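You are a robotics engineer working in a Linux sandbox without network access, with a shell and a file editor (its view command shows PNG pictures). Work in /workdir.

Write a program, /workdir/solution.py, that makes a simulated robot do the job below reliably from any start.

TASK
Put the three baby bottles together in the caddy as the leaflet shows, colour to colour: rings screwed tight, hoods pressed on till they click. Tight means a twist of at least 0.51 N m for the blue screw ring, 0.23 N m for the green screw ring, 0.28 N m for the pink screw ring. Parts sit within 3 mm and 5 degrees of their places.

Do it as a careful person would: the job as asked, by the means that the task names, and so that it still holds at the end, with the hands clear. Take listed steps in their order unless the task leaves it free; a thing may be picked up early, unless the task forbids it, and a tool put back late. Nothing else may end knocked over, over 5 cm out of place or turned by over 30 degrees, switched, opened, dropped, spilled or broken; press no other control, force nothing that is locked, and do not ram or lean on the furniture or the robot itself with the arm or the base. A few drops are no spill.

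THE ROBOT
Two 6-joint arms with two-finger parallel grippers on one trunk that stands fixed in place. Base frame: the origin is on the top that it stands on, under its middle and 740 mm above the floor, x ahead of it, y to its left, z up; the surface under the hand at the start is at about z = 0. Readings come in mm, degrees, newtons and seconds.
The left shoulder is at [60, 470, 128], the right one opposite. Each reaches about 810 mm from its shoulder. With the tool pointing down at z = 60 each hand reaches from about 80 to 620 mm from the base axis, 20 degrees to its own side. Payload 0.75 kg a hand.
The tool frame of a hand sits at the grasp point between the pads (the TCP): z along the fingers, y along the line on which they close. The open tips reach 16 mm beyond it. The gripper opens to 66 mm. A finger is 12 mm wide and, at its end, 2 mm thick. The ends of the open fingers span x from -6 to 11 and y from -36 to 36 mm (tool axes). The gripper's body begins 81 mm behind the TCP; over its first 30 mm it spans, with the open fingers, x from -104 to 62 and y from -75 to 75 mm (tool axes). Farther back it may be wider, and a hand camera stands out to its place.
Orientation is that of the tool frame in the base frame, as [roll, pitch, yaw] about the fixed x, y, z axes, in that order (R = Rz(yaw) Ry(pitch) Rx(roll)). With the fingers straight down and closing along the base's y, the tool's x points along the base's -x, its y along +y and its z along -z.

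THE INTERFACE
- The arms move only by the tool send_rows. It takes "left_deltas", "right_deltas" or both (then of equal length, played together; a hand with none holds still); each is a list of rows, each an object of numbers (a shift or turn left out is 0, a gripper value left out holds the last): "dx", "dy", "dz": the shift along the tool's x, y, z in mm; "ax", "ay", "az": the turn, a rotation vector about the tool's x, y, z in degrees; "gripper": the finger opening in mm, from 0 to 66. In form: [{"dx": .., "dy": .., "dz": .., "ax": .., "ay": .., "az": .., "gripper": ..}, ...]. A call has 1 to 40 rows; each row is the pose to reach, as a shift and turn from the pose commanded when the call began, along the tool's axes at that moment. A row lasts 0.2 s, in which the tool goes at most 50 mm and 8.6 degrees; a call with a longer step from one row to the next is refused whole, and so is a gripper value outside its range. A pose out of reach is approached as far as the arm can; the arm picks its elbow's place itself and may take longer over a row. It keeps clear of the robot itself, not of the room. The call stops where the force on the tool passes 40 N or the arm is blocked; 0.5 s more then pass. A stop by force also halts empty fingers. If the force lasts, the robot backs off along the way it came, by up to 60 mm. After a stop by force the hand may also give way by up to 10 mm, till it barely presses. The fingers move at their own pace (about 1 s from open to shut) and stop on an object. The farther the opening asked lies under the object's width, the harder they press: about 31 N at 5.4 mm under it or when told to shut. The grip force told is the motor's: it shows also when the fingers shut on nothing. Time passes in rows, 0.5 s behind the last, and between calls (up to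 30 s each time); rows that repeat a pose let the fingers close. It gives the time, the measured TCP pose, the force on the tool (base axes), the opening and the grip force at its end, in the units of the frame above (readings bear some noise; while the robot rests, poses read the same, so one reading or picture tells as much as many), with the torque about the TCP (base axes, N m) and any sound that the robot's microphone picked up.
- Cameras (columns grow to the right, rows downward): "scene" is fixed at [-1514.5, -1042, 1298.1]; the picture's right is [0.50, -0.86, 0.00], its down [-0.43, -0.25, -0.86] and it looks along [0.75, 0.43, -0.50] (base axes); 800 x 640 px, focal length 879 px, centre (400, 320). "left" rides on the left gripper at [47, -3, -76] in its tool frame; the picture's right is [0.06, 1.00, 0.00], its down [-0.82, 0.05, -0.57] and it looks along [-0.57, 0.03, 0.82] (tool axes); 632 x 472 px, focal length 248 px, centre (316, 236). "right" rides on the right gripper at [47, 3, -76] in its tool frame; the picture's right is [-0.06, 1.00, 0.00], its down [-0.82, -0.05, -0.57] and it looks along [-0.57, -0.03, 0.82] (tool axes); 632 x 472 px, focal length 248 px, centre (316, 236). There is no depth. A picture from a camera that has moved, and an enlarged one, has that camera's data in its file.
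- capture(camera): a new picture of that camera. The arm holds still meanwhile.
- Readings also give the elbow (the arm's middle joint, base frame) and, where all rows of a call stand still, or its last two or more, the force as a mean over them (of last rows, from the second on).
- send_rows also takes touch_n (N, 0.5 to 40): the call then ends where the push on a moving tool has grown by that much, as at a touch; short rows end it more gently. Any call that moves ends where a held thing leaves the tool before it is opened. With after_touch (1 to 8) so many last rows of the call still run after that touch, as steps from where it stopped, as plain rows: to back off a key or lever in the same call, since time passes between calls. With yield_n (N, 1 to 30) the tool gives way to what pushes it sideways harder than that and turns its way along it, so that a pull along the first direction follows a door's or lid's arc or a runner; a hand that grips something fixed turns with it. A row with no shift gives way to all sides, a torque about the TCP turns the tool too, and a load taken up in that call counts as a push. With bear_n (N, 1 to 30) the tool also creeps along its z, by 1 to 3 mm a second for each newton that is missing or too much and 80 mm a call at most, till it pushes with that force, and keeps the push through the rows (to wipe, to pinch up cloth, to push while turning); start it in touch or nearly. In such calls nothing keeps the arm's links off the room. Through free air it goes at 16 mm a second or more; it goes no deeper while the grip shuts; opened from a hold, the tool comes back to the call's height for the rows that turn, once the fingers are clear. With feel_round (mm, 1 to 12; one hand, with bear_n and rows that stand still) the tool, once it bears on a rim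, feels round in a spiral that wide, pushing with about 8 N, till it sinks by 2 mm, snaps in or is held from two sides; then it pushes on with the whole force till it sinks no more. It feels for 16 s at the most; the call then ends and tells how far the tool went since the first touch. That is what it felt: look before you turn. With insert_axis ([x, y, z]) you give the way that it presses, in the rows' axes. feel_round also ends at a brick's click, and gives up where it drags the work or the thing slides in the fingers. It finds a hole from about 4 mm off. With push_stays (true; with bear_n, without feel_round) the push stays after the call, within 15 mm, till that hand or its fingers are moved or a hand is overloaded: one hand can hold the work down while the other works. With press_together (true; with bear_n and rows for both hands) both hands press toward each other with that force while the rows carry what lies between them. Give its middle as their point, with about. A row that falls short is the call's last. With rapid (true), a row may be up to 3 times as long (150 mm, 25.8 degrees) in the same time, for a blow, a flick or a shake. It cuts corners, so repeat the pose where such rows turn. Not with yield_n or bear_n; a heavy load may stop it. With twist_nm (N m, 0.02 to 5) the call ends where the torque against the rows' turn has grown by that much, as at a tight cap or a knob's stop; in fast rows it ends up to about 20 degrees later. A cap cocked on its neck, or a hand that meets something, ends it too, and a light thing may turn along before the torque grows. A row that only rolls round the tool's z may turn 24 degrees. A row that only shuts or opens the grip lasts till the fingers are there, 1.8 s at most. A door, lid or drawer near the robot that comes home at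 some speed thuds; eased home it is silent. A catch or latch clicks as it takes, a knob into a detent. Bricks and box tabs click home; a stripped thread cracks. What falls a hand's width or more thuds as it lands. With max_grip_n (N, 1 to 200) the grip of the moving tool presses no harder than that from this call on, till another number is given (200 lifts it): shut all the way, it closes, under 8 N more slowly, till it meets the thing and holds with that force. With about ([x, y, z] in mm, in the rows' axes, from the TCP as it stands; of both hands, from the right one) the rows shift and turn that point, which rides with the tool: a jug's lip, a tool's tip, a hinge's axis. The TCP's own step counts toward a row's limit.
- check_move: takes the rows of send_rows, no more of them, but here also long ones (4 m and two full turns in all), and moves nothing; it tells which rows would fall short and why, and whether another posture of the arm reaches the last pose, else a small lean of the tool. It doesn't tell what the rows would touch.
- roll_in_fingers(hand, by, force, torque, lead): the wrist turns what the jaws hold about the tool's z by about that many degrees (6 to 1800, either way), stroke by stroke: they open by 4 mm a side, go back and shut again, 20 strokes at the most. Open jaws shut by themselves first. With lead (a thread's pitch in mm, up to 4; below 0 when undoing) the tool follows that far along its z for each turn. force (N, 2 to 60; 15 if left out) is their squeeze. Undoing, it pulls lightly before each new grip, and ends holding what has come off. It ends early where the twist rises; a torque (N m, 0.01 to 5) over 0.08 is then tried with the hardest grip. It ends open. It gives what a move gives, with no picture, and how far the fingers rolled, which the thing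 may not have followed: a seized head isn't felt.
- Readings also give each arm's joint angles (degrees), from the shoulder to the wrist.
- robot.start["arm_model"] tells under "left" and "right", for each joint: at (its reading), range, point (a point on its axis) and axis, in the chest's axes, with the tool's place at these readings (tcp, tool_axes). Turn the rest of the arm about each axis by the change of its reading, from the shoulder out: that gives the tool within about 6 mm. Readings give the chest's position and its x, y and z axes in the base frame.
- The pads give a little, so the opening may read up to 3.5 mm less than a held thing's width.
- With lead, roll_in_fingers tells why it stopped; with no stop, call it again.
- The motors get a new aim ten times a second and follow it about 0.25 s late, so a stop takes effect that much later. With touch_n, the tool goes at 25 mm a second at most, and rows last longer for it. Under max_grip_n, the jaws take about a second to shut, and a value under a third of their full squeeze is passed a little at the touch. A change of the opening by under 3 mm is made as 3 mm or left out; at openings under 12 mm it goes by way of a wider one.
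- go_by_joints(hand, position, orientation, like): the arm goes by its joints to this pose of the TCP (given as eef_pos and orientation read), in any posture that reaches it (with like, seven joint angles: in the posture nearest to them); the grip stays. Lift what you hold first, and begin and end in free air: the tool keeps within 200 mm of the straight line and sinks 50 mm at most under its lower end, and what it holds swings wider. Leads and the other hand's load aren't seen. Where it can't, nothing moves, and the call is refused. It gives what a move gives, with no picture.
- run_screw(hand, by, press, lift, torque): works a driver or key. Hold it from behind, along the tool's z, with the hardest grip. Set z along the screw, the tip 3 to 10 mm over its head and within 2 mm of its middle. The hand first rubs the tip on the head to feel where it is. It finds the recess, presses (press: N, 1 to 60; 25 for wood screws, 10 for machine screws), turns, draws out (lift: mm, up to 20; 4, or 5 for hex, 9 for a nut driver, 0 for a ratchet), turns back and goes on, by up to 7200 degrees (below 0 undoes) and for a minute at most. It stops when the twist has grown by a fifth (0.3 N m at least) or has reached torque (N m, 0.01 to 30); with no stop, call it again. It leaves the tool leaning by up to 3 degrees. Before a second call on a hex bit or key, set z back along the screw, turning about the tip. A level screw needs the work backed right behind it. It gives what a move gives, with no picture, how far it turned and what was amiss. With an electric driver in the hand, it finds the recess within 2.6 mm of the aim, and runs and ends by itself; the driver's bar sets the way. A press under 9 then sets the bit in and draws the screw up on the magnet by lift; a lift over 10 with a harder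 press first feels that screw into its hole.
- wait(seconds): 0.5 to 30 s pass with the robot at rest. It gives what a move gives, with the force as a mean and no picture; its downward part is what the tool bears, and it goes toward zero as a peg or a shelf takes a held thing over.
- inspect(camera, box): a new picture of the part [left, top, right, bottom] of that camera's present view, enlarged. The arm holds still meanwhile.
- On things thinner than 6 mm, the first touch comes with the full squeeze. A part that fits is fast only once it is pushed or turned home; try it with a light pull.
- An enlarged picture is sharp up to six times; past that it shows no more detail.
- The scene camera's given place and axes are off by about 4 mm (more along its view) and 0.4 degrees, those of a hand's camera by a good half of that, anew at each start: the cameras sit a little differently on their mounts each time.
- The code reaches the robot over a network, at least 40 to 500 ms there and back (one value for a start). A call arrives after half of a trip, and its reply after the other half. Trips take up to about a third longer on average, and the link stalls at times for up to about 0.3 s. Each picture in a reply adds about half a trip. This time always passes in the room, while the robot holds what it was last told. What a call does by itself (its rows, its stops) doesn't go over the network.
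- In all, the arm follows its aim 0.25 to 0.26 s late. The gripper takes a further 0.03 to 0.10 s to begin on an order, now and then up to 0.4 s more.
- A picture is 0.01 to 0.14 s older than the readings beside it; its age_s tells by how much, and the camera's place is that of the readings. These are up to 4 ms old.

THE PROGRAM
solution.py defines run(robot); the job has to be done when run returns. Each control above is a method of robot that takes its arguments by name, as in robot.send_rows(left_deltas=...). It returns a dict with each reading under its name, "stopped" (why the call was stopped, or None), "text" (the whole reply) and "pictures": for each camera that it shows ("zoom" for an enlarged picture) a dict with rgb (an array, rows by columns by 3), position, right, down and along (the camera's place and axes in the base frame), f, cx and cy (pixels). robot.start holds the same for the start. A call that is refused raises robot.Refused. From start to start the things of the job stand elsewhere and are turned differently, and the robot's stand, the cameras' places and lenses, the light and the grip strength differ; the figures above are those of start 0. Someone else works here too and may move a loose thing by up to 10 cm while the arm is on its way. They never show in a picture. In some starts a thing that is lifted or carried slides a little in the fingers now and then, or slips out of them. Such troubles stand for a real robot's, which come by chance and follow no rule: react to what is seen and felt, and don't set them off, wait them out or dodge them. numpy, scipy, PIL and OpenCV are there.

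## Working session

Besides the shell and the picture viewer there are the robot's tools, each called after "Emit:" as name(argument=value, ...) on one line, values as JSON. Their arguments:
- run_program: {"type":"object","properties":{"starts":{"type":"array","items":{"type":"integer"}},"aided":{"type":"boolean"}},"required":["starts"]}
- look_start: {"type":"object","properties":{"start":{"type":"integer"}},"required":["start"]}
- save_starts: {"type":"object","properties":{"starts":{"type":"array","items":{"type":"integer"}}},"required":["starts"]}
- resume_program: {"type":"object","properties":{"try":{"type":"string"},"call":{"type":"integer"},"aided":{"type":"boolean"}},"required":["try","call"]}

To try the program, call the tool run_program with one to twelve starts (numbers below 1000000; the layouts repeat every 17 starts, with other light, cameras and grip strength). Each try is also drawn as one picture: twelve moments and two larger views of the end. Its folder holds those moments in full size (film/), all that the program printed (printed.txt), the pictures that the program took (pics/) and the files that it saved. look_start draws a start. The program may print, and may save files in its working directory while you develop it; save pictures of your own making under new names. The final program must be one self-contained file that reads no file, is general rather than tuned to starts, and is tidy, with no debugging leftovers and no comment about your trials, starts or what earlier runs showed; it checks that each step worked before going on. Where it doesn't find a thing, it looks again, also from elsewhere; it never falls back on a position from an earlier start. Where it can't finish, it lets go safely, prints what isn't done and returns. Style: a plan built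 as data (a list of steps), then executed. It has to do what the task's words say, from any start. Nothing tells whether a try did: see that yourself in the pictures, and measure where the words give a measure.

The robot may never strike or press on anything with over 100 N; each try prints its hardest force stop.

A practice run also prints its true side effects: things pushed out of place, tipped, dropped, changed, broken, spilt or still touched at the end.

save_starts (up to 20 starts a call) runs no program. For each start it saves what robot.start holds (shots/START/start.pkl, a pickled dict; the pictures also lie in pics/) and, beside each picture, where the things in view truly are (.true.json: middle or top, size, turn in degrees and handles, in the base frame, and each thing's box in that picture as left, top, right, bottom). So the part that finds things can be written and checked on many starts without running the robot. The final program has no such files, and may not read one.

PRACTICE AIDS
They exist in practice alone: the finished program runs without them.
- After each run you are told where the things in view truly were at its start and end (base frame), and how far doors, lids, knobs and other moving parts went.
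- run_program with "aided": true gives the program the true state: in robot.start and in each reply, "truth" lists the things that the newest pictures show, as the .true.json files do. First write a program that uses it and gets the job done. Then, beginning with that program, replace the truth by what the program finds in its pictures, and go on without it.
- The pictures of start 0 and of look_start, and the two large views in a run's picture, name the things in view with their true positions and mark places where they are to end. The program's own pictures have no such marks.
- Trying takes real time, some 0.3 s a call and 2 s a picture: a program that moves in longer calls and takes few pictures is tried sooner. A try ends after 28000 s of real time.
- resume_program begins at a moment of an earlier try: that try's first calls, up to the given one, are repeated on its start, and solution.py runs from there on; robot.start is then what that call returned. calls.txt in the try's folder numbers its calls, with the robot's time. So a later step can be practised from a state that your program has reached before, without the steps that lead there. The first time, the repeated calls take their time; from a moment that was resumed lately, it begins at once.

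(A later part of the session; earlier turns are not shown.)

```bash
cd /workdir; cat src/c_room.py src/d_vision.py
```

```text
# ---------------------------------------------------------------- room to move

MAST_BALLS = np.array([(0, 0, 0, 52), (0, 0, 45, 48)]
                      + [(-0.33 * h, 0, 90 + h, 42) for h in range(0, 400, 50)], float)
ROOMY, CRAMPED = 20.0, 3.0      # free distances that leave nothing to wish, and that just do
LEAFLET_WIDTH, LEAFLET_HEIGHT, LEAFLET_SLOPE = 420.0, 265.0, 0.5


def box_distance(*beyond):
    """Signed distance to a box, from how far a point lies beyond each pair of its faces."""
    beyond = np.stack(np.broadcast_arrays(*beyond))
    return np.sqrt(np.sum(np.maximum(beyond, 0) ** 2, 0)) + np.minimum(beyond.max(0), 0)


class Room:
    """What is known to stand on the table, and ways for the arms between it."""

    def __init__(self, arms):
        self.arms = arms
        self.things = []
        self.floor = 127.0      # until the table has been seen, keep above all that may be on it
        self.leaflet = np.array([450.0, 0, 0]), heading(0)   # middle of its foot line, way into it
        self.random = np.random.default_rng(0)

    def other(self, arm):
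        return self.arms[self.arms[0] is arm]

    def standing(self, *but):
        return [t for t in self.things if t not in but and t not in [arm.load for arm in self.arms]]

    def clearance(self, arm, q, gap=OPEN, skip=(), partner=None, held=None):
        """Least free distance for each posture; below zero where it can't be taken."""
        q = np.atleast_2d(q)
        valid = ((q >= JOINT_LOW) & (q <= JOINT_HIGH)).all(1)
        out = np.full(len(q), -99.0)
        for part in np.array_split(np.flatnonzero(valid), valid.sum() // 200 + 1):
            if len(part):
                out[part] = self.free_distance(arm, q[part], gap, skip, partner, held)
        return out

    def free_distance(self, arm, q, gap, skip, partner, held):
        centres, radii = arm.balls(q, gap)
        p, R = arm.pose(q)
        if held:
            spots = held.at(np.linspace(0.15, 0.85, 3)[:, None] * held.height)
            centres = np.concatenate([p[:, None] + spots @ np.swapaxes(R, 1, 2), centres], 1)
            radii = np.r_[[held.radius + 2] * 3, radii]
        posts = np.array([post for t in self.standing(*skip) for post in t.posts()]
                         + [(*self.other(arm).shoulder[:2], 95, 170)])
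        hand = slice(None, -10)
        x, y, z = (centres[..., i, None] for i in range(3))
        free = [box_distance(np.hypot(x - posts[:, 0], y - posts[:, 1]) - posts[:, 2],
                             z - posts[:, 3]).min(2) - radii]
        low = np.arange(len(radii)) < len(radii) - len(BODY_BALLS) - 12    # fingers and load may go low
        free.append((centres[..., 2] - radii - self.floor + 12 * low)[:, hand])
        balls = MAST_BALLS if partner is None else np.vstack([MAST_BALLS, np.column_stack(partner)])
        free.append((norm(centres[:, :, None] - balls[:, :3]) - balls[:, 3]).min(2) - radii)
        free.append(box_distance(norm(centres[:, hand, :2] - arm.shoulder[:2]) - 62,
                                 centres[:, hand, 2] - 175) - radii[hand])
        knuckles = p[:, None] + [(0, -31, -41), (0, 31, -41)] @ np.swapaxes(R, 1, 2)
        free.append(0.6 * (norm(knuckles - [*arm.shoulder[:2], 33]) - 142))    # the robot shuns its foot
        foot, inward = self.leaflet
        depth, height = (centres - foot) @ inward, centres[..., 2]
        free.append(box_distance(
            (LEAFLET_SLOPE * height - depth) / np.hypot(1, LEAFLET_SLOPE), depth - 200,
            abs((centres - foot) @ np.cross(UP, inward)) - LEAFLET_WIDTH / 2,
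            height - LEAFLET_HEIGHT) - radii - 4)
        return np.concatenate(free, 1).min(1)

    def ease(self, arm, poses, **how):
        """For arrays of tool poses to be taken in turn: the least room, to things or joint limits."""
        least = ROOMY
        for p, R in poses:
            q = arm.solve(p, R).reshape(-1, 6)
            slack = np.minimum(q - JOINT_LOW, JOINT_HIGH - q) * [6, 3, 2, 2, 3, 2]
            room = np.minimum(self.clearance(arm, q, **how), slack.min(1))
            least = np.minimum(least, room.reshape(p.shape[:-1]))
        return least

    def routes(self, arm, goal, margin):
        """Ways from the present posture to the goal, as lists of postures, the shortest first."""
        other = self.other(arm)
        partner = other.balls(other.q, OPEN)
        free = lambda q: self.clearance(arm, np.clip(q, JOINT_LOW, JOINT_HIGH), arm.gap,
                                        partner=partner, held=arm.in_hand)
        ends = np.array([arm.q, goal])
        end_free = free(ends)
        weights = np.array([8, 7, 5, 3, 3, 1.5])

        def passable(a, b):
            q = np.linspace(a, b, int(norm((b - a) * weights) / 18) + 2)
            away = norm((q[:, None] - ends) * weights)
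            return (free(q) >= np.minimum((end_free - 3 + 0.15 * away).min(1), margin)).all()

        if passable(*ends):
            yield [goal]
        p, R = arm.pose(np.linspace(*ends, 7))
        raised = [arm.solve(p + h * UP, R) for h in (30, 70, 120, 180)]
        mix = self.random.random((400, 1))
        loose = ends[0] + mix * (ends[1] - ends[0]) + self.random.random((400, 1)) * (
            self.random.normal(size=(400, 6)) * [25, 15, 15, 20, 15, 20] - [8, 25, 0, 0, 0, 0])
        vias = np.clip(np.vstack(raised + [loose]), JOINT_LOW + 1, JOINT_HIGH - 1)
        vias = vias[free(vias) > margin + 5]
        legs = norm((vias[:, None] - ends) * weights)
        first = [i for i in np.argsort(legs[:, 0])[:70] if passable(ends[0], vias[i])]
        last = [i for i in np.argsort(legs[:, 1])[:70] if passable(vias[i], ends[1])]
        length = lambda i, j: legs[i, 0] + norm((vias[i] - vias[j]) * weights) + legs[j, 1]
        pairs = sorted(product(first, last), key=lambda pair: length(*pair))
        while pairs:        # ever more are passed over, to get to the long ways round in good time
            i, j = pairs[0]
            pairs = pairs[1 + (len(first) * len(last) - len(pairs)) // 40:]
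            if passable(vias[i], vias[j]):
                yield [vias[i], vias[j], goal]

    def travel(self, arm, goal):
        """Take the arm to a posture through free air."""
        arm.fall_in_step()
        for margin in (22, 18, 12):
            for route in islice(self.routes(arm, goal, margin), 4):
                if arm.allowed(route):
                    path = []
                    for a, b in zip([arm.q, *route], route):
                        path += arm.subdivide([a, b], 30 if arm.load else 40, 7.5) + [b]
                    return arm.follow(path[:-1])
        raise Trouble(f"no free way for the {arm.name} arm")


# ---------------------------------------------------------------- pictures

# A finger as the hand's camera sees it, from the upper corner of its tip on; y counts from the pad.
FINGER_OUTLINE = np.array([(8.2, 0.2, 16), (-2, 0, 15), (-25, 5.5, -56), (-60, 25, -70), (-60, 300, -70),
                           (20, 300, -37), (20, 20, -37)])


CUBE = np.vstack([np.eye(3), -np.eye(3)]) * 1.4


def on_table(spot):
    return (spot[..., 0] > -60) & (spot[..., 0] < 680) & (abs(spot[..., 1]) < 720)


def ramp(x, zero, one):
    return np.clip((x - zero) / (one - zero), 0, 1)


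class View:
    """What a hand's camera takes in at a posture."""

    def __init__(self, arm, q):
        self.arm, self.q, self.gap = arm, q, arm.gap
        self.focal, self.centre = arm.focal, arm.centre
        self.place()

    def place(self):
        self.tool = self.arm.pose(self.q)
        self.eye, self.axes = self.arm.camera(*self.tool)
        self.hidden = np.zeros(self.arm.pixels, np.float32)
        for side in (-1, 1):
            corners = (FINGER_OUTLINE + [0, self.gap / 2, 0]) * [1, side, 1]
            pixels = self.project(self.tool[0] + corners @ self.tool[1].T)
            cv2.fillPoly(self.hidden, [pixels.astype(np.int32)], 1)
        self.hidden = cv2.dilate(self.hidden, np.ones((7, 7)))
        self.hidden[[0, -1]] = self.hidden[:, [0, -1]] = 1

    def project(self, points):
        d = (points - self.eye) @ self.axes
        return self.centre + self.focal * d[..., :2] / np.maximum(d[..., 2:], 1)

    def rays(self, pixels):
        return unit(np.insert((pixels - self.centre) / self.focal, 2, 1, -1) @ self.axes.T)

    def ground(self, pixels, z=0.0):
        rays = self.rays(pixels)
        return self.eye + rays * (z - self.eye[2]) / np.minimum(rays[..., 2:], -1e-3)

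    @staticmethod
    def sample(image, pixels):
        at = (pixels - 0.5).astype(np.float32).reshape(len(pixels), -1, 2)
        values = cv2.remap(image, at, None, cv2.INTER_LINEAR, borderMode=cv2.BORDER_REPLICATE)
        return values.reshape(pixels.shape[:-1] + image.shape[2:])

    def contour(self, things, others=()):
        """The outline points that show: in space, in the picture, their normals and thing.

        Last comes the share of the outline that they are."""
        parts, whole = [], 0
        for index, thing in enumerate(things):
            points, outward = thing.outline(self.eye, 1.2 * norm(thing.middle - self.eye) / 200 + 0.6)
            rays, far = unit(points - self.eye), norm(points - self.eye)
            keep = np.ones(len(points), bool)
            for mate in things:
                if mate is not thing:
                    keep &= ~mate.hides(self.eye, unit(points + 2 * outward - self.eye))
            whole += keep.sum()
            for other in others:
                keep &= ~other.hides(self.eye, rays, far - 2)
            pixels = self.project(points)
            keep &= (rays @ self.axes[:, 2] > 0.3) & (abs(pixels - self.centre) < self.centre - 3).all(1)
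            tangent = unit(self.project(points + 0.1 * np.cross(outward, rays)) - pixels)
            normals = tangent[:, ::-1] * [-1, 1]
            normals *= np.sign(np.sum(normals * (self.project(points + 0.1 * outward) - pixels), 1))[:, None]
            parts.append([a[keep] for a in (points, pixels, normals, np.full(len(keep), index))])
        return *map(np.concatenate, zip(*parts)), max(whole, 1)

    def share_seen(self, things, others):
        _, pixels, _, _, whole = self.contour(things, others)
        return (self.sample(self.hidden, pixels) == 0).sum() / whole if len(pixels) else 0.0


class Picture(View):
    """A hand camera's picture, with maps of how much each pixel looks like each colour."""

    def __init__(self, arm, data):
        axes = np.array([data[key] for key in ("right", "down", "along")]).T
        R = turn(turn_of(axes)) @ arm.drawn_mount[1].T
        super().__init__(arm, arm.unchain(data["position"] - R @ arm.drawn_mount[0], R))
        self.tone = np.sqrt(cv2.GaussianBlur(np.asarray(data["rgb"], np.float32), (0, 0), 0.7))
        self.held = []      # what is in the fingers

    def tints(self):
        """Each pixel's colour relative to the table's, which undoes the light and the cast."""
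        r, g, b = np.moveaxis(np.log((self.tone ** 2 + 8) / (self.arm.wood + 8), dtype=np.float32), -1, 0)
        cool = 0.86 * (b - g) - 0.51 * (r - g)      # from the table's colour to white and on to blue
        rosy = 0.86 * (r - g) + 0.51 * (b - g)      # from green to pink
        return cool / self.arm.vividness, rosy / self.arm.vividness, (r + g) / 2

    def classify(self):
        cool, rosy, light = self.tints()
        lit = ramp(light + 0.5 * np.maximum(cool - 0.5, 0) + abs(rosy), -1.2, -0.8)
        self.maps = {
            "pink": lit * ramp(rosy, 0.12, 0.28) * ramp(cool + 0.3 * rosy, -0.05, 0.1),
            "green": lit * ramp(rosy, -0.1, -0.25) * ramp(cool + 0.3 * rosy, 0.5, 0.4),
            "blue": lit * ramp(cool - 0.2 * np.maximum(light, -0.3), 0.44, 0.56)
            * ramp(abs(rosy + 0.3 * cool - 0.15), 0.45, 0.3),
            "cream": ramp(abs(rosy + 0.05), 0.22, 0.14) * ramp(cool, 0.36, 0.26) * ramp(light, -2.6, -2),
            "wood": ramp(cool, 0.3, 0.2) * ramp(abs(rosy), 0.2, 0.12) * ramp(light, -0.9, -0.6),
            "light": light,
        }
        self.shades = {     # these rise by one or more from outside a part of that colour to inside
            "pink": 6 * np.clip(rosy, 0.04, 0.7) * lit,
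            "green": 6 * np.clip(-rosy, 0.02, 0.7) * lit,
            "blue": (3 * np.clip(cool, 0, 0.9) + self.maps["blue"]) * lit,
            "cream": 5 * np.minimum(cool, 0.4) + 2.5 * light - 10 * np.maximum(abs(rosy + 0.04) - 0.08, 0),
        }

    def steps(self, things, owner, pixels, normals, span):
        """How well the picture at each place looks like the edge of its thing, from -1 to 1."""
        out = np.zeros(pixels.shape[:-1])
        inner, outer = (pixels + side * span * normals[:, None] for side in (-1, 1))
        for index in set(owner):
            mine, thing = owner == index, things[index]
            tint = self.shades[thing.colour]
            out[mine] = np.clip(self.sample(tint, inner[mine]) - self.sample(tint, outer[mine]), -1, 1)
            if thing.kind == "teat" and thing.middle[2] > 45:   # its background may be paler or darker
                edge = ramp(self.contrast(pixels[mine], normals[mine], span), 0.3, 1.3)
                out[mine] = self.sample(self.maps["cream"], inner[mine]) * (edge + 0.3) - 0.3
        return out

    def contrast(self, pixels, normals, span):
        inner, outer = (self.sample(self.tone, pixels + side * span * normals[:, None]) for side in (-1, 1))
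        return norm(inner - outer)

    def fit(self, things, others=(), give=(10, 10, 1), sway=(0.2, 0.2, 0), frame=np.eye(3)):
        """Shift and turn things as one body until their outline lies on the picture's edges.

        give and sway are the likely shifts along and turns about the frame's axes."""
        pivot = things[0].middle
        basis = np.zeros((6, 6))
        basis[:3, :3], basis[3:, 3:] = frame * give, frame * sway
        x, swell = np.zeros(6), 0.0

        def slopes(points):
            moves = basis[:3].T[:, None] + np.cross(np.radians(basis[3:].T[:, None]), points - pivot)
            return np.moveaxis(self.project(points + 0.01 * moves) - self.project(points), 0, -1) / 0.01

        for stage, reach in enumerate((2.5, 0.7, 4, 3, 2, 2, 2)):
            moved = [t.moved(basis[:3] @ x, turn(basis[3:] @ x), pivot) for t in things]
            points, pixels, normals, owner, whole = self.contour(moved, others)
            if len(points) < 12:
                return Fit(self, moved, 0.0, 0.0)
            J = slopes(points)
            if stage < 2:       # slide the whole outline over the picture
                to_x = np.linalg.pinv(J.mean(0))
                wide = np.clip(reach * np.linalg.norm(J.mean(0), 2), 3, 70)
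                pitch = max(wide / 22, 1)
                shifts = np.mgrid[-wide:wide + 0.1:pitch, -wide:wide + 0.1:pitch].reshape(2, -1).T
                at = pixels[:, None] + shifts
                score = (np.maximum(self.steps(moved, owner, at, normals, 1 + pitch / 2), -0.3)
                         + 0.4 * ramp(self.contrast(at, normals, 0.5 + pitch / 2), 0.3, 1.5))
                clear = 1 - self.sample(self.hidden, at)
                score = np.sum(score * clear, 0) / (0.7 * clear.sum(0) + 0.3 * len(points))
                x = x + to_x @ shifts[np.argmax(score - 0.012 * norm(x + shifts @ to_x.T) ** 2)]
                continue
            along = np.arange(-reach - 0.5, reach + 0.6, 0.5)
            at = pixels[:, None] + along[:, None] * normals[:, None]
            step, edge = self.steps(moved, owner, at, normals, 2), self.contrast(at, normals, 0.75)
            best = np.argmax((edge * (0.25 + ramp(step, 0, 0.5)))[:, 1:-1], 1) + 1
            before, peak, after = (edge[np.arange(len(best)), best + k] for k in (-1, 0, 1))
            miss = along[best] + np.clip(0.25 * (after - before) / np.maximum(2 * peak - before - after, 1e-3), -0.5, 0.5)
            step = step[np.arange(len(best)), best]
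            clear = self.sample(self.hidden, at).max(1) < 0.5
            found = clear * (peak > 0.35) * (peak >= np.maximum(before, after)) * (0.3 + 0.7 * ramp(step, 0.1, 0.4))
            A = np.c_[np.sum(J * normals[..., None], 1), np.full(len(J), 0.4)]
            now, change = np.r_[x, swell], np.r_[np.zeros(6), swell]
            for _ in range(4):
                weight = found / (1 + ((miss - A @ change) / (0.3 * reach)) ** 2) * 100 / whole
                change = np.linalg.solve(A.T * weight @ A + np.eye(7), A.T * weight @ miss - np.r_[x, 0])
            x, swell = x + change[:6], change[6]
        agree = found * (abs(miss - A @ change) < 0.9 + 0.4 * self.focal / norm(points - self.eye))
        moved = [t.moved(basis[:3] @ x, turn(basis[3:] @ x), pivot) for t in things]
        return Fit(self, moved, agree.sum() / max(clear.sum(), 1), clear.sum() / whole)

    def blobs(self, colour, known):
        """The pixels of each patch of this colour on the table, apart from the known things."""
        tint = self.maps[colour]
        if colour == "cream":       # a teat is only a little paler than the wood around it
            tint = self.shades[colour]
            small = np.clip(20 * tint[::2, ::2] + 128, 0, 255).astype(np.uint8)
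            usual = cv2.resize(cv2.medianBlur(small, 41), tint.shape[::-1]).astype(np.float32)
            tint = tint - (usual - 128) / 20 - 0.2
        mask = ((tint > 0.5) & (self.hidden == 0)).astype(np.uint8)
        for thing in known:
            if thing.colour == colour and (thing.middle - self.eye) @ self.axes[:, 2] > 60:
                hull = cv2.convexHull(self.project(thing.outline(self.eye)[0]).astype(np.int32))
                cv2.polylines(cv2.fillConvexPoly(mask, hull, 0), [hull], True, 0, 5)
        count, labels, stats, centres = cv2.connectedComponentsWithStats(
            cv2.morphologyEx(mask, cv2.MORPH_CLOSE, np.ones((3, 3))))
        for label in np.flatnonzero(stats[1:, cv2.CC_STAT_AREA] >= 25) + 1:
            spot = self.ground(centres[label], 20)
            if on_table(spot) and norm(spot - self.eye) < 750:
                yield labels == label, centres[label] + 0.5

    def overlap(self, thing, patch):
        """Slide a thing over the table onto a patch; give it and how much the two overlap."""
        rows, columns = np.nonzero(patch)
        own = np.c_[columns, rows] + 0.5
        for _ in range(2):
            corners = self.project(thing.middle + np.hypot(thing.radius, thing.height / 2) * CUBE)
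            both = np.clip(np.vstack([corners, own]), 0, 2 * self.centre - 1)
            (left, top), (right, bottom) = both.min(0), both.max(0)
            pixels = np.mgrid[left:right:32j, top:bottom:32j].reshape(2, -1).T
            at = tuple(pixels.astype(int).T[::-1])
            model, real = thing.hides(self.eye, self.rays(pixels)) & (self.hidden[at] == 0), patch[at]
            if not model.any():
                return thing, 0.0
            ends = self.ground(np.array([pixels[model].mean(0), own.mean(0)]), thing.middle[2])
            thing = thing.moved(ends[1] - ends[0])
        return thing, (model & real).sum() / (model | real).sum()

    def sightings(self, colour, shapes, known=()):
        """Fits of the parts that lie free on the table in one of the shapes (kind, tilt, yaw)."""
        for patch, centre in self.blobs(colour, known):
            guesses = []
            for kind, tilt, yaw in shapes:
                height = resting(kind, colour, UP, tilt).middle[2]
                guesses.append(self.overlap(resting(kind, colour, self.ground(centre, height), tilt, yaw), patch))
            guesses.sort(key=lambda guess: -guess[1])
            fits = []
            for thing, overlap in guesses[:5]:
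                if overlap > max(0.75 * guesses[0][1], 0.2 if colour == "cream" else 0.5):
                    fit = self.fit([thing], known, give=(5, 5, 4), sway=(0.2, 0.2, 12))
                    fit.worth = fit.seen * (fit.support - 0.4) * (0.8 if colour == "cream" else overlap)
                    if fit.seen > 0.55 and fit.support > 0.55 and self.plausible(fit.thing):
                        fits.append(fit)
            if fits:
                yield max(fits, key=lambda fit: fit.worth)

    def plausible(self, thing):
        """Whether it has wood around it, unlike a drawing, and a teat no colour in it."""
        _, pixels, normals, _, _ = self.contour([thing])
        if thing.kind == "teat" and any(
                self.sample(self.maps[c], pixels - 2 * normals).mean() > 0.15 for c in COLOURS):
            return False
        return thing.kind == "cup" or self.sample(self.maps["wood"], pixels + 6 * normals).mean() > 0.4


class Fit:
    """Things as a picture shows them: the share of their outline in view, and of that confirmed."""

    def __init__(self, picture, things, support, seen):
        self.picture, self.things, self.thing = picture, things, things[0]
        self.support, self.seen = support, seen
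        self.good = support > 0.45 and seen > 0.2
```

```bash
cd /workdir; cat src/e_survey.py; cat src/g_plan.py; cat build.py
```

```text
# ---------------------------------------------------------------- the survey of the table

# Seen from the arm's foot: azimuth toward the middle, distance, height, the tool's yaw and lean.
VIEWS = [(70, 290, 270, 0, -14), (68, 330, 330, 0, 15), (62, 400, 340, 70, 0), (50, 330, 380, -70, 14),
         (35, 450, 340, 20, 15), (25, 420, 290, 140, 12), (0, 380, 350, -10, 22), (-5, 280, 270, 0, -14)]
# Likely errors: the joints' offsets, the stand's shift and turn, the camera's shift and turn.
ARM_DOUBT = np.array([0.9, 0.6, 0.6, 2.5, 1.5, 2.5, 3, 3, 1.5, 0.25, 0.25, 0.1, 2.5, 2, 3, 0.3, 0.3, 0.3])


def view_posture(arm, view):
    azimuth, distance, height, yaw, lean = view
    return arm.unchain(arm.shoulder * [1, 1, 0] + distance * heading(arm.side * azimuth) + height * UP,
                       pointing(arm.side * (azimuth + yaw), lean))


def learn_colours(arm, pictures):
    """Note how this arm's camera shows the table and white things."""
    pixels = np.mgrid[4:arm.pixels[1]:8, 4:160:8].reshape(2, -1).T
    at = tuple(pixels.T[::-1])
    arm.wood = np.median(np.vstack([p.tone[at][abs(p.ground(pixels)[:, 0] - 285) < 165] for p in pictures]), 0) ** 2
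    cool, rosy, light = np.concatenate([np.array(p.tints())[:, p.hidden == 0] for p in pictures], 1)
    white = (cool > 0.2) & (abs(rosy) < 0.15) & (light > -0.4)
    arm.vividness *= np.clip(np.median((cool - 0.2 * light)[white]) / 0.36, 0.7, 1.4)


def finger_tips(pictures):
    """The pixels of the open fingers' upper corners, from what is dark in all the pictures."""
    light = np.median([p.maps["light"] for p in pictures], 0)
    first = pictures[0]
    for side in (-1, 1):
        corner = (FINGER_OUTLINE[0] + [0, first.gap / 2, 0]) * [1, side, 1]
        start = first.project(first.tool[0] + first.tool[1] @ corner)
        pixels = start + np.moveaxis(np.mgrid[-25:25:0.25, -25:25:0.25], 0, -1)
        dark = (first.sample(light, pixels) < -0.7).astype(np.uint8)
        pixels = pixels[cv2.morphologyEx(dark, cv2.MORPH_OPEN, np.ones((5, 5))) > 0]
        if len(pixels):
            yield corner, pixels[np.argmin(pixels @ [side, 1])]


def calibrate(arms, pictures, things, matches):
    """Adjust the arms' errors and the things' places until all pictures agree.

    A match is a thing with the fit that a picture gave for it."""
    tips = [list(finger_tips([p for p in pictures if p.arm is arm])) for arm in arms]
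    shot = np.array([pictures.index(fit.picture) for _, fit in matches])
    which = np.array([things.index(thing) for thing, _ in matches])
    seen = np.array([unit(fit.thing.middle - fit.picture.eye) @ fit.picture.axes for _, fit in matches])
    trust = np.array([fit.seen ** 3 * fit.support for _, fit in matches])[:, None]
    owner = np.array([arms.index(p.arm) for p in pictures])
    postures = np.array([p.q for p in pictures])
    middles = np.array([t.middle for t in things])
    cups = [i for i, t in enumerate(things) if t.kind == "cup"]
    sizes = np.cumsum([2 * len(ARM_DOUBT), 2 * len(things)])

    def apply(x):
        errors, shifts, wobble = np.split(x, sizes)
        for arm, error in zip(arms, errors.reshape(2, -1) * ARM_DOUBT):
            arm.offset, move, lean, shift, twist = np.split(error, [6, 9, 12, 15])
            arm.stand = arm.shoulder + move, turn(lean)
            arm.mount = arm.drawn_mount[0] + shift, turn(twist) @ arm.drawn_mount[1]
        return 100 * np.insert(shifts.reshape(-1, 2), 2, 0, 1), 0.08 * wobble.reshape(-1, 6)

    def misses(x, blur):
        shifts, wobble = apply(x)
        eyes, axes, out = np.zeros((len(pictures), 3)), np.zeros((len(pictures), 3, 3)), [x]
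        for index, arm in enumerate(arms):
            mine = owner == index
            eyes[mine], axes[mine] = arm.camera(*arm.pose(postures[mine] + wobble[mine]))
            camera = pictures[np.argmax(mine)]
            for corner, pixel in tips[index]:
                d = (corner - arm.mount[0]) @ arm.mount[1]
                out.append(camera.centre + camera.focal * d[:2] / d[2] - pixel)
        places = middles + shifts
        miss = trust * (np.einsum("ij,ijk->ik", unit(places[which] - eyes[shot]), axes[shot]) - seen) / blur
        size = norm(miss)[:, None] + 1e-9
        out.append((miss / size * 2 * np.sqrt(np.log1p(size ** 2 / 4))).ravel())
        blue, green, pink = places[cups]
        out += [2 * (blue + pink - 2 * green), [2 * (norm(pink - blue) - 2 * CUP_PITCH)]]
        return np.concatenate(out)

    x = np.zeros(sizes[-1] + 6 * len(pictures))
    for blur in (0.04, 0.008, 0.002):
        x = least_squares(misses, x, args=(blur,), max_nfev=10).x
    for thing, shift in zip(things, apply(x)[0]):
        thing.base = thing.base + shift
    for picture in pictures:
        picture.place()


def densest(fits, radius):
    """The sightings that lie together with the greatest worth."""
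    groups = [[f for f in fits if norm(f.thing.base - centre.thing.base) < radius] for centre in fits]
    return max(groups, key=lambda group: sum(f.worth for f in group), default=[])


def mean_thing(fits):
    weights = [f.worth / norm(f.thing.base - f.picture.eye) ** 2 for f in fits]
    spot = np.average([f.thing.base for f in fits], 0, weights)
    kind, colour = fits[0].thing.kind, fits[0].thing.colour
    return Thing(kind, colour, [*spot[:2], PLATE_TOP * (kind == "cup")])


def find_coloured(pictures):
    """The cups, bottles, rings and hoods, with the sightings that back them."""
    things, matches, kinds = [], [], ("cup", "bottle", "ring", "hood")
    for colour in COLOURS:
        fits = [fit for p in pictures for fit in p.sightings(colour, [(kind, 0, 0) for kind in kinds])]
        for kind in kinds:
            group = densest([f for f in fits if f.thing.kind == kind], 60)
            if group:
                things.append(mean_thing(group))
                matches += [(things[-1], fit) for fit in group]
    worth = lambda thing: sum(fit.worth for t, fit in matches if t is thing)
    cups = sorted((t for t in things if t.kind == "cup"), key=worth)
    if len(cups) < 2:
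        raise Trouble("the caddy is not in sight")
    (i, a), (j, b) = ((COLOURS.index(t.colour), t) for t in cups[-2:])
    third = Thing("cup", COLOURS[3 - i - j], a.base + (b.base - a.base) * (3 - 2 * i - j) / (j - i))
    cups = sorted([a, b, third], key=lambda t: COLOURS.index(t.colour))
    things = cups + [t for t in things if t.kind != "cup"]
    return things, [(thing, fit) for thing, fit in matches if thing in things]


def find_teats(pictures, others, count):
    fits, teats = [fit for p in pictures for fit in p.sightings("cream", [("teat", 0, 0)])], []
    while len(teats) < count:
        fits = [f for f in fits if all(norm((f.thing.base - t.base)[:2]) > 45 for t in others + teats)]
        if not fits:
            break
        teats.append(mean_thing(densest(fits, 15)))
    return teats


def find_leaflet(pictures):
    """The leaflet's foot: a line with wood before and beside it, and none seen behind it."""
    spots = np.insert(np.moveaxis(np.mgrid[340:700:5, -600:600:5], 0, -1), 2, 0, -1)
    wood = np.zeros(spots.shape[:2], np.float32)
    for picture in pictures:
        pixels = picture.project(spots)
        vote = np.where(picture.sample(picture.maps["wood"], pixels) > 0.5, 1.0, -0.2)
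        wood += vote * (picture.sample(picture.hidden, pixels) == 0)
    wood = np.sign(wood)
    cells = np.insert(np.moveaxis(np.mgrid[-110:111:5, -270:271:5], 0, -1), 2, 0, -1)
    options = []
    for yaw in range(-20, 21):
        depth, aside = cells @ heading(yaw), abs(cells @ heading(yaw + 90)) - LEAFLET_WIDTH / 2
        pattern = np.where((depth > 0) & (aside < 0), -1.0, 1.0) * ((abs(depth) < 40) & (aside < 45))
        score = cv2.filter2D(wood, -1, pattern, borderType=cv2.BORDER_CONSTANT)[:54]
        options.append((score.max(), yaw, np.unravel_index(score.argmax(), score.shape)))
    _, yaw, cell = max(options)
    return spots[cell].astype(float), heading(yaw)


def survey(room, pictures):
    """Calibrate the arms and note where everything stands."""
    for arm in room.arms:
        learn_colours(arm, [p for p in pictures if p.arm is arm])
    for picture in pictures:
        picture.classify()
    things, matches = find_coloured(pictures)
    calibrate(room.arms, pictures, things, matches)
    things += find_teats(pictures, things, 3)
    fits = [(thing, picture.fit([thing], [t for t in things if t is not thing], give=(3, 3, 3)))
            for picture in pictures for thing in things if norm(thing.base - picture.eye) < 750]
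    calibrate(room.arms, pictures, things, [(t, f) for t, f in fits if f.seen > 0.55 and f.support > 0.55])
    room.things, room.leaflet, room.floor = things, find_leaflet(pictures), 0.0


# ---------------------------------------------------------------- the plan

PLAN = ([("look_around",)]
        + [("put", "bottle", colour) for colour in COLOURS]
        + [("put", "teat", colour) for colour in COLOURS]
        + [(action, "ring", colour) for colour in COLOURS for action in ("put", "tighten")]
        + [(action, "hood", colour) for colour in COLOURS for action in ("put", "press")])
ATTEMPTS = 8


def carry_out(job, action, *arguments):
    """Try a step until it has worked; after each failure the hand is got clear and empty."""
    troubles = Trouble, ValueError, job.robot.Refused
    for job.planner.setbacks in range(ATTEMPTS):
        try:
            getattr(job, action)(*arguments)
            return True
        except troubles as trouble:
            print(f"{' '.join((action, *arguments))}: {trouble}")
        for _ in range(3):
            with suppress(*troubles):
                job.recover()
                break
    return False


def run(robot):
    job, steps = Job(robot), list(PLAN)
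    while steps and carry_out(job, *steps[0]):
        steps.pop(0)
    for arm in (job.busy, job.room.other(job.busy)):
        with suppress(Trouble, robot.Refused):
            job.park(arm)
    print("not done: " + ", ".join(map(" ".join, steps)) if steps else "all three bottles are put together")
import sys,glob
# usage: build.py [extra.py ...]  -> solution.py (src/[a-y]_*.py + extras) and dev/sol.py (for offline import)
src=''.join(open(f).read() for f in sorted(glob.glob('/workdir/src/[a-y]_*.py')))
src=src.rstrip('\n')+'\n'
open('/workdir/dev/sol.py','w').write(src)
if '-n' not in sys.argv: open('/workdir/solution.py','w').write(src+''.join('\n\n'+open(f).read() for f in sys.argv[1:]))
```

```bash
cd /workdir; sed -n 1,340p src/f_job.py
```

```text
# ---------------------------------------------------------------- grasps

PINCH = np.array([2.5, 0.0, 8.0])       # the middle of the pads, in the tool frame
TIPS = np.array([3.0, 0.0, 16.0])
LOWEST_PINCH = 13.0                     # any lower, and the tips would meet the table
YAWS = np.arange(0.0, 360, 10)
LEANS = range(-40, 51, 10)
BACK = 65.0                             # how far from a part the hand stops to look at it

Handling = namedtuple("Handling", [
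    "pinch",        # the height at which the part is pinched
    "squeeze",      # how hard (N)
    "gaps",         # the openings which show that it is held
    "soft",         # the opening under which it is dented
    "lean",         # the handiest lean of the fingers
    "steepest",     # the greatest lean at which the camera places it surely enough
    "seat",         # its height above the bottle's foot when it is in place
    "entry",        # how far above that place the fit gets close
    "drop",         # how far above that place it is let go
    "righting"])    # the tilts at which it may be set down to stand it up
HANDLING = {
    "bottle": Handling(68, 200, (44, 53), 40, 20, 50, 0, 24, 0, (0, 8)),
    "teat": Handling(18.5, 12, (13, 23), 25, -20, 10, 103, 3, 0, (0, 25)),
    "ring": Handling(14, 200, (39, 51), 38, 0, 50, 101, 8, 0, (35,)),
    "hood": Handling(14, 200, (37, 53), 49.3, 10, 50, 99, 12, 7, (0, 20)),
}
THREAD_LEAD, THREAD_DEPTH = 4.0, 6.0
# The arm and lean that turn a ring, a stroke's first and last yaw, and the final twist's yaw and way.
Screwing = namedtuple("Screwing", "arm lean first last yaw way")
CUP_PLAY = 11.0                         # how far a bottle leans before it jams in its cup


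def grasp(thing, yaw, lean):
    """The tool pose that pinches a part; yaw and lean count from the part's axis."""
    R = swing(UP, thing.axis) @ pointing(yaw, lean)
    point = thing.at(HANDLING[thing.kind].pinch)
    return point + max(LOWEST_PINCH - point[2], 0) * UP - R @ PINCH, R


def in_tool(thing, p, R):
    return thing.moved(-R.T @ p, R.T)


def backed(p, R, distance):
    return p - distance * R[..., 2], R


def poking(thing, yaw, lean, height):
    """The tool pose with the shut fingers' tips at a height over a part."""
    R = pointing(yaw, lean)
    return thing.at(thing.height + height) - R @ TIPS, R


def wrenched(pose, ring, way, tilt, twist):
    """A pose on a ring, twisted clockwise and tilted toward way, the bottle following as it can."""
    grip, axis, leaning = ring.at(HANDLING["ring"].pinch), np.cross(UP, way), min(tilt, CUP_PLAY)
    to = grip + (grip[2] - PLATE_TOP) * (turn(leaning * axis) @ UP - UP) + 0.23 * leaning * UP
    R = turn(tilt * axis) @ spin(2, -np.asarray(twist, float))
    return to + (R @ (pose[0] - grip)[..., None])[..., 0], R @ pose[1]


def ring_grasp(ring, yaw, lean):
    """Leaning fingers go down to the ring's flange, or their corners would slip off its edge."""
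    p, R = grasp(ring, yaw, lean)
    return p - 6 * (abs(lean) > 10) * UP, R


def sweep(first, last):
    return np.linspace(first, last, int(abs(last - first) / 7) + 2)


def jamming_tilt(ring):
    return CUP_PLAY + 8 * TIGHT_NM[ring.colour]


def askew(seat):
    """The poses in which a part may come to rest at its seat: tipped into the mouth, or on an edge."""
    teat = seat.kind == "teat"
    for tilt in range(0, 91, 15) if teat else (0, 8, 16, 24):
        back = np.interp(tilt, (0, 15, 90), (0, 4, 6)) * teat
        lift = np.interp(tilt, (45, 90), (0, 14)) if teat else seat.radius * np.sin(np.radians(tilt))
        for yaw in range(0, 360, 20) if tilt else [0]:
            yield seat.moved(lift * UP - back * heading(yaw), turn(tilt * heading(yaw + 90)), seat.base)


def level_jaws(ease, R):
    """Rule out the poses in which the fingers close upward or downward."""
    return np.where(abs(R[..., 2, 1]) < 0.2, ease - 20 * abs(R[..., 2, 1]), -99)


def place_poses(goal, under, in_hand, yaw, lean):
    """Tool poses that hold a part at its goal, and over it."""
    R = grasp(goal, yaw, lean)[1] @ swing(in_hand.axis, pointing(0, lean).T @ UP)
    p = goal.base - R @ in_hand.base
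    rise = max([t.at(t.height)[2] - goal.base[2] for t in under] + [0]) + 20
    return (p, R), (p + rise * UP, R)


class Planner:
    """Chooses hands, grasps and places by the room that they leave."""

    def __init__(self, room):
        self.room = room
        self.setbacks = 0

    def whim(self, *shape):
        """Chance bonuses which see to it that a step that failed is not tried in just the same way."""
        return 3 * self.setbacks * self.room.random.random(shape)

    def pick_ease(self, arm, thing, lean):
        p, R = grasp(thing, YAWS, lean)
        return level_jaws(self.room.ease(arm, [backed(p, R, BACK), (p + 35 * UP, R), (p, R)], skip=[thing]), R)

    def place_ease(self, arm, thing, goal, under, lean, in_hand=None):
        in_hand = in_hand or in_tool(goal, *grasp(goal, 0, lean))
        down, over = place_poses(goal, under, in_hand, YAWS, lean)
        ease = np.minimum(self.room.ease(arm, [over], skip=[thing, *under], held=in_hand),
                          self.room.ease(arm, [down, backed(*down, 45)], skip=[thing, *under]))
        return level_jaws(ease, down[1])

    def best_yaw(self, arm, ease, poses):
        """Of the yaws with the most room, one that the arm gets to without much turning."""
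        way = norm(arm.solve(*poses) - arm.q)
        around = np.minimum(np.roll(ease, 1), np.roll(ease, -1)).clip(0)
        best = np.argmax(ease + 0.2 * around - 0.02 * way + self.whim(len(YAWS)) - 99 * (ease < CRAMPED))
        if ease[best] < CRAMPED:
            raise Trouble(f"the {arm.name} hand has no room there")
        return YAWS[best]

    def grasps(self, thing):
        """The arms and leans that can pick a part up, and how much room each has."""
        leans = [*LEANS, 55, 60] if thing.tilt < 20 else range(-170, 180, 10)
        options = [(arm, lean, self.pick_ease(arm, thing, lean).max())
                   for arm in self.room.arms for lean in leans]
        return [option for option in options if option[2] > CRAMPED]

    def carry(self, thing, grasps, goal, under=()):
        """The arm and lean with the most room at both ends, or None."""
        options = []
        for arm, lean, start in grasps:
            end = self.place_ease(arm, thing, goal, under, lean).max()
            if end > CRAMPED and (LEANS[0] <= lean <= HANDLING[thing.kind].steepest or not under):
                reach = max(norm(t.base - arm.shoulder) for t in (thing, goal))
                odd = abs(lean - HANDLING[thing.kind].lean) if thing.tilt < 20 else 0
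                room = min(start, end) + 0.3 * (start + end)
                options.append((room - 0.01 * reach - 0.25 * odd + self.whim(), (arm, lean)))
        return max(options, key=lambda option: option[0])[1] if options else None

    def free_spots(self, thing, *near):
        """Empty spots of the table, spread out, and first those on the way between the points."""
        spots = np.insert(np.mgrid[150:480:30, -540:541:30].reshape(2, -1).T, 2, 0, 1).astype(float)
        free = np.min([norm((spots - t.middle)[:, :2]) - t.radius for t in self.room.standing(thing)], 0)
        cost = sum(norm(spots - point) for point in near) - 4 * free.clip(0, 110)
        chosen = []
        for i in np.argsort(cost):
            if free[i] > 60 and all(norm(spots[i] - spot) > 45 for spot in chosen):
                chosen.append(spots[i])
        return chosen[:25]

    def stands(self, thing, spots, tilts):
        """Ways to put a part down on these spots, at these tilts."""
        for tilt, spot in product(tilts, spots):
            inward = self.room.arms[int(spot[1] < 0)].shoulder - spot
            for yaw in (0, 60, -60, 180) if tilt else [0]:
                yield resting(thing.kind, thing.colour, spot, tilt, yaw + bearing(inward))

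    def relay(self, thing, grasps, goal, under):
        """Where to put a part down on the way: nearer its goal, upright, or better turned to be righted."""
        spots, righting = self.free_spots(thing, thing.middle, goal.base), HANDLING[thing.kind].righting
        for stand in self.stands(thing, spots, [0] if thing.tilt < 20 else [*righting, RESTS[thing.kind][1]]):
            carry = self.carry(thing, grasps, stand)
            if carry and thing.tilt > 20 and stand.tilt < 60:
                return stand, carry
            if carry:
                onward = self.grasps(stand)
                if (self.carry(thing, onward, goal, under) if stand.tilt < 60 else
                        any(self.carry(thing, onward, up) for up in self.stands(thing, [stand.middle], righting))):
                    return stand, carry
        raise Trouble(f"no hand can take the {thing} to its place")

    def peeking(self, arm, goal, under, p, R):
        """A posture near that pose from which the camera sees past the load onto its goal."""
        mouth = Thing("ring", goal.colour, goal.at(-8 if len(under) > 1 else 8))
        shifts = np.mgrid[-40:61:20, -60:61:30, 4:55:25].reshape(3, -1).T
        ahead = unit(np.cross(R[:, 1], UP))
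        spots = p + shifts @ [ahead, np.cross(UP, ahead), UP]
        Rs = np.broadcast_to(R, (len(spots), 3, 3))
        ease = self.room.ease(arm, [(spots, Rs), ((spots + p) / 2, Rs)], skip=under, held=arm.in_hand)
        cost = 0.0025 * norm(shifts) + 0.03 * np.maximum(12 - ease, 0)
        best, score = p, -np.inf
        for i in np.argsort(cost):
            if ease[i] > CRAMPED and 0.8 - cost[i] > score:
                others = self.room.standing(*under) + [arm.in_hand.moved(spots[i], R)]
                view = View(arm, arm.solve(spots[i], R))
                seen = 0.5 * min(view.share_seen(under, others), 0.8) + 0.4 * view.share_seen([mouth], others)
                if seen - cost[i] > score:
                    best, score = spots[i], seen - cost[i]
        return arm.solve(best, R)

    def viewpoint(self, handiest, point, distance, leans, unlike=()):
        """An arm and a near posture to look at a point, from another side than the given places."""
        R = pointing(YAWS[:, None], np.array(leans))
        for arm in (handiest, self.room.other(handiest)):
            p = point - R @ (arm.mount[0] + distance * arm.mount[1][:, 2])
            q, ease = arm.solve(p, R), self.room.ease(arm, [(p, R)])
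            eyes = unit((p + R @ arm.mount[0] - point)[..., :2])
            alike = sum(np.maximum(80 - angle_between(eyes, unit((eye - point)[:2])), 0) for eye in unlike)
            worth = ease - 0.1 * norm(q - arm.q) - 0.5 * alike + self.whim(*ease.shape)
            if ease.max() > CRAMPED:
                return arm, q[ease > CRAMPED][np.argmax(worth[ease > CRAMPED])]
        raise Trouble("there is no place to look from")

    def pressing(self, stack):
        """The arm, yaw and lean with which to press on a stack."""
        poses = lambda lean: [poking(stack[-1], YAWS, lean, height) for height in (0, 40)]
        options = [(arm, lean, self.room.ease(arm, poses(lean), skip=stack))
                   for arm, lean in product(self.room.arms, LEANS)]
        arm, lean, ease = max(options, key=lambda option: option[2].max() - 0.2 * abs(option[1])
                              - 0.03 * norm(stack[0].base - option[0].shoulder))
        return arm, self.best_yaw(arm, ease, poses(lean)[1]), lean

    def screwing(self, stack, ways):
        """How to screw the top of a stack down, given the ways in which its bottle may be tilted."""
        ring, options = stack[-1], []
        for arm, lean in product(self.room.arms, LEANS):
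            pose = ring_grasp(ring, YAWS, lean)
            free = self.room.ease(arm, [pose, backed(*pose, BACK)], skip=stack)
            for way in ways:
                tilted = wrenched(pose, ring, way, jamming_tilt(ring), 0)
                ease = np.minimum(free, self.room.ease(arm, [tilted], gap=38, skip=stack) + 2)
                ease = np.min([np.roll(ease, k) for k in range(3)], 0)
                worth = np.minimum(ease, 8) - 20 * abs(heading(YAWS - 10) @ way)   # jaws along the way
                best = np.argmax(worth - 99 * (ease < 0))
                if ease[best] > 0:
                    after, before = (np.argmin(np.roll(free, -best)[order] > CRAMPED)
                                     for order in (slice(None), slice(None, None, -1)))
                    stroke = YAWS[best] + 10 * np.arange(max(after - 1, 0), -max(before, 3) - 1, -1)
                    reach = norm(tilted[0][best] - HAND * tilted[1][best, :, 2] - arm.shoulder)
                    score = worth[best] + min(len(stroke), 18) / 3 - 0.3 * abs(lean) - max(reach - 560, 0) / 10
                    options.append((score + self.whim(), Screwing(arm, lean, stroke[0], stroke[-1], YAWS[best], way)))
        if not options:
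            raise Trouble(f"no hand has room to turn the {ring}")
        return max(options, key=lambda option: option[0])[1]


# ---------------------------------------------------------------- the job

class Job:
    def __init__(self, robot):
        self.robot = robot
        self.arms = [Arm(robot, "left"), Arm(robot, "right")]
        self.room = Room(self.arms)
        self.planner = Planner(self.room)
        self.stacks = {}        # for each colour its cup and what stands in it, from the bottom up
        self.busy = self.arms[0]
        self.overviews = []

    def loose(self):
        return self.room.standing(*sum(self.stacks.values(), []))

    def park(self, arm):
        posture = view_posture(arm, VIEWS[-1])
        if norm(arm.q - posture) > 5:
            self.busy = arm
            self.room.travel(arm, posture)

    def go(self, arm, posture):
        self.park(self.room.other(arm))
        self.busy = arm
        self.room.travel(arm, posture)

    # -- looking

    def capture(self, arm):
        return Picture(arm, self.robot.capture(camera=arm.name)["pictures"][arm.name])

    def look_around(self):
        """Survey the table; each further attempt adds pictures from other places."""
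        change = len(self.overviews) / (2 * len(VIEWS)) * np.array([-7, -15, 10, 20, 0])
        for arm in sorted(self.arms, key=lambda arm: -arm.q[0]):
            for view in VIEWS:
                with suppress(Trouble):
                    self.go(arm, view_posture(arm, view + change))
                self.overviews.append(self.capture(arm))
        survey(self.room, self.overviews)
        self.stacks = {t.colour: [t] for t in self.room.things if t.kind == "cup"}
        if len(self.room.things) < len(SECTIONS) * len(COLOURS):
            raise Trouble("not all of the parts are in sight")
        self.overviews.clear()

    def look(self, arm):
        """Take a picture, and note any loose part in it that is no longer where it was."""
        picture = self.capture(arm)
        picture.classify()
        picture.held = [arm.in_hand.moved(*picture.tool)] if arm.load else []
        self.notice_caddy(picture)
        for thing in self.loose():
            others = self.room.standing(thing) + picture.held
            if not thing.lost and norm(thing.middle - picture.eye) < 350 and picture.share_seen([thing], others) > 0.8:
                thing.lost = picture.fit([thing], others, give=(4, 4, 3)).support < 0.35
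            if thing.lost:
                self.notice(picture, thing, others)
        return picture

    def notice_caddy(self, picture):
        """Look for the caddy, with all that stands in it, around its last place."""
        things = sum(self.stacks.values(), [])
        if any(thing.lost for thing in things):
            fits = [picture.fit([t.moved([x, y, 0]) for t in things], self.loose() + picture.held,
                                give=(10, 10, 0.5), sway=(0.2, 0.2, 5))
                    for x, y in product(range(-105, 106, 35), repeat=2) if np.hypot(x, y) < 120]
            best = max(fits, key=lambda fit: fit.support * (fit.seen > 0.5))
            if best.support > 0.55 and best.seen > 0.5:
                for stack in self.stacks.values():
                    self.shift(stack, best.things[things.index(stack[0])])

    @staticmethod
    def notice(picture, thing, others):
        """Look for a lost part on the table, in any of the ways in which it can rest there."""
        shapes = [(thing.kind, tilt, yaw) for tilt in RESTS[thing.kind]
                  for yaw in (range(0, 360, 20) if tilt % 180 else [0])]
        fits = [fit for fit in picture.sightings(thing.colour, shapes, others) if fit.support > 0.65]
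        if fits:
            found = max(fits, key=lambda fit: fit.support - norm(fit.thing.base - thing.base) / 2000).thing
            tilt = min(RESTS[thing.kind], key=lambda tilt: abs(tilt - found.tilt))
            thing.put(resting(thing.kind, thing.colour, found.middle, tilt, bearing(found.axis)))

    def slanting_pictures(self, stack, kind):
        """Pictures from three sides of where a kind of part sits in a stack."""
        point, eyes = stack[0].at(60 if kind == "bottle" else 100), []
        for _ in range(3):
            self.go(*self.planner.viewpoint(self.busy, point, 185, (20, 30), eyes))
            picture = self.look(self.busy)
            eyes.append(picture.eye)
            self.locate(picture, stack)
            yield picture

    def examine(self, thing, stack):
```

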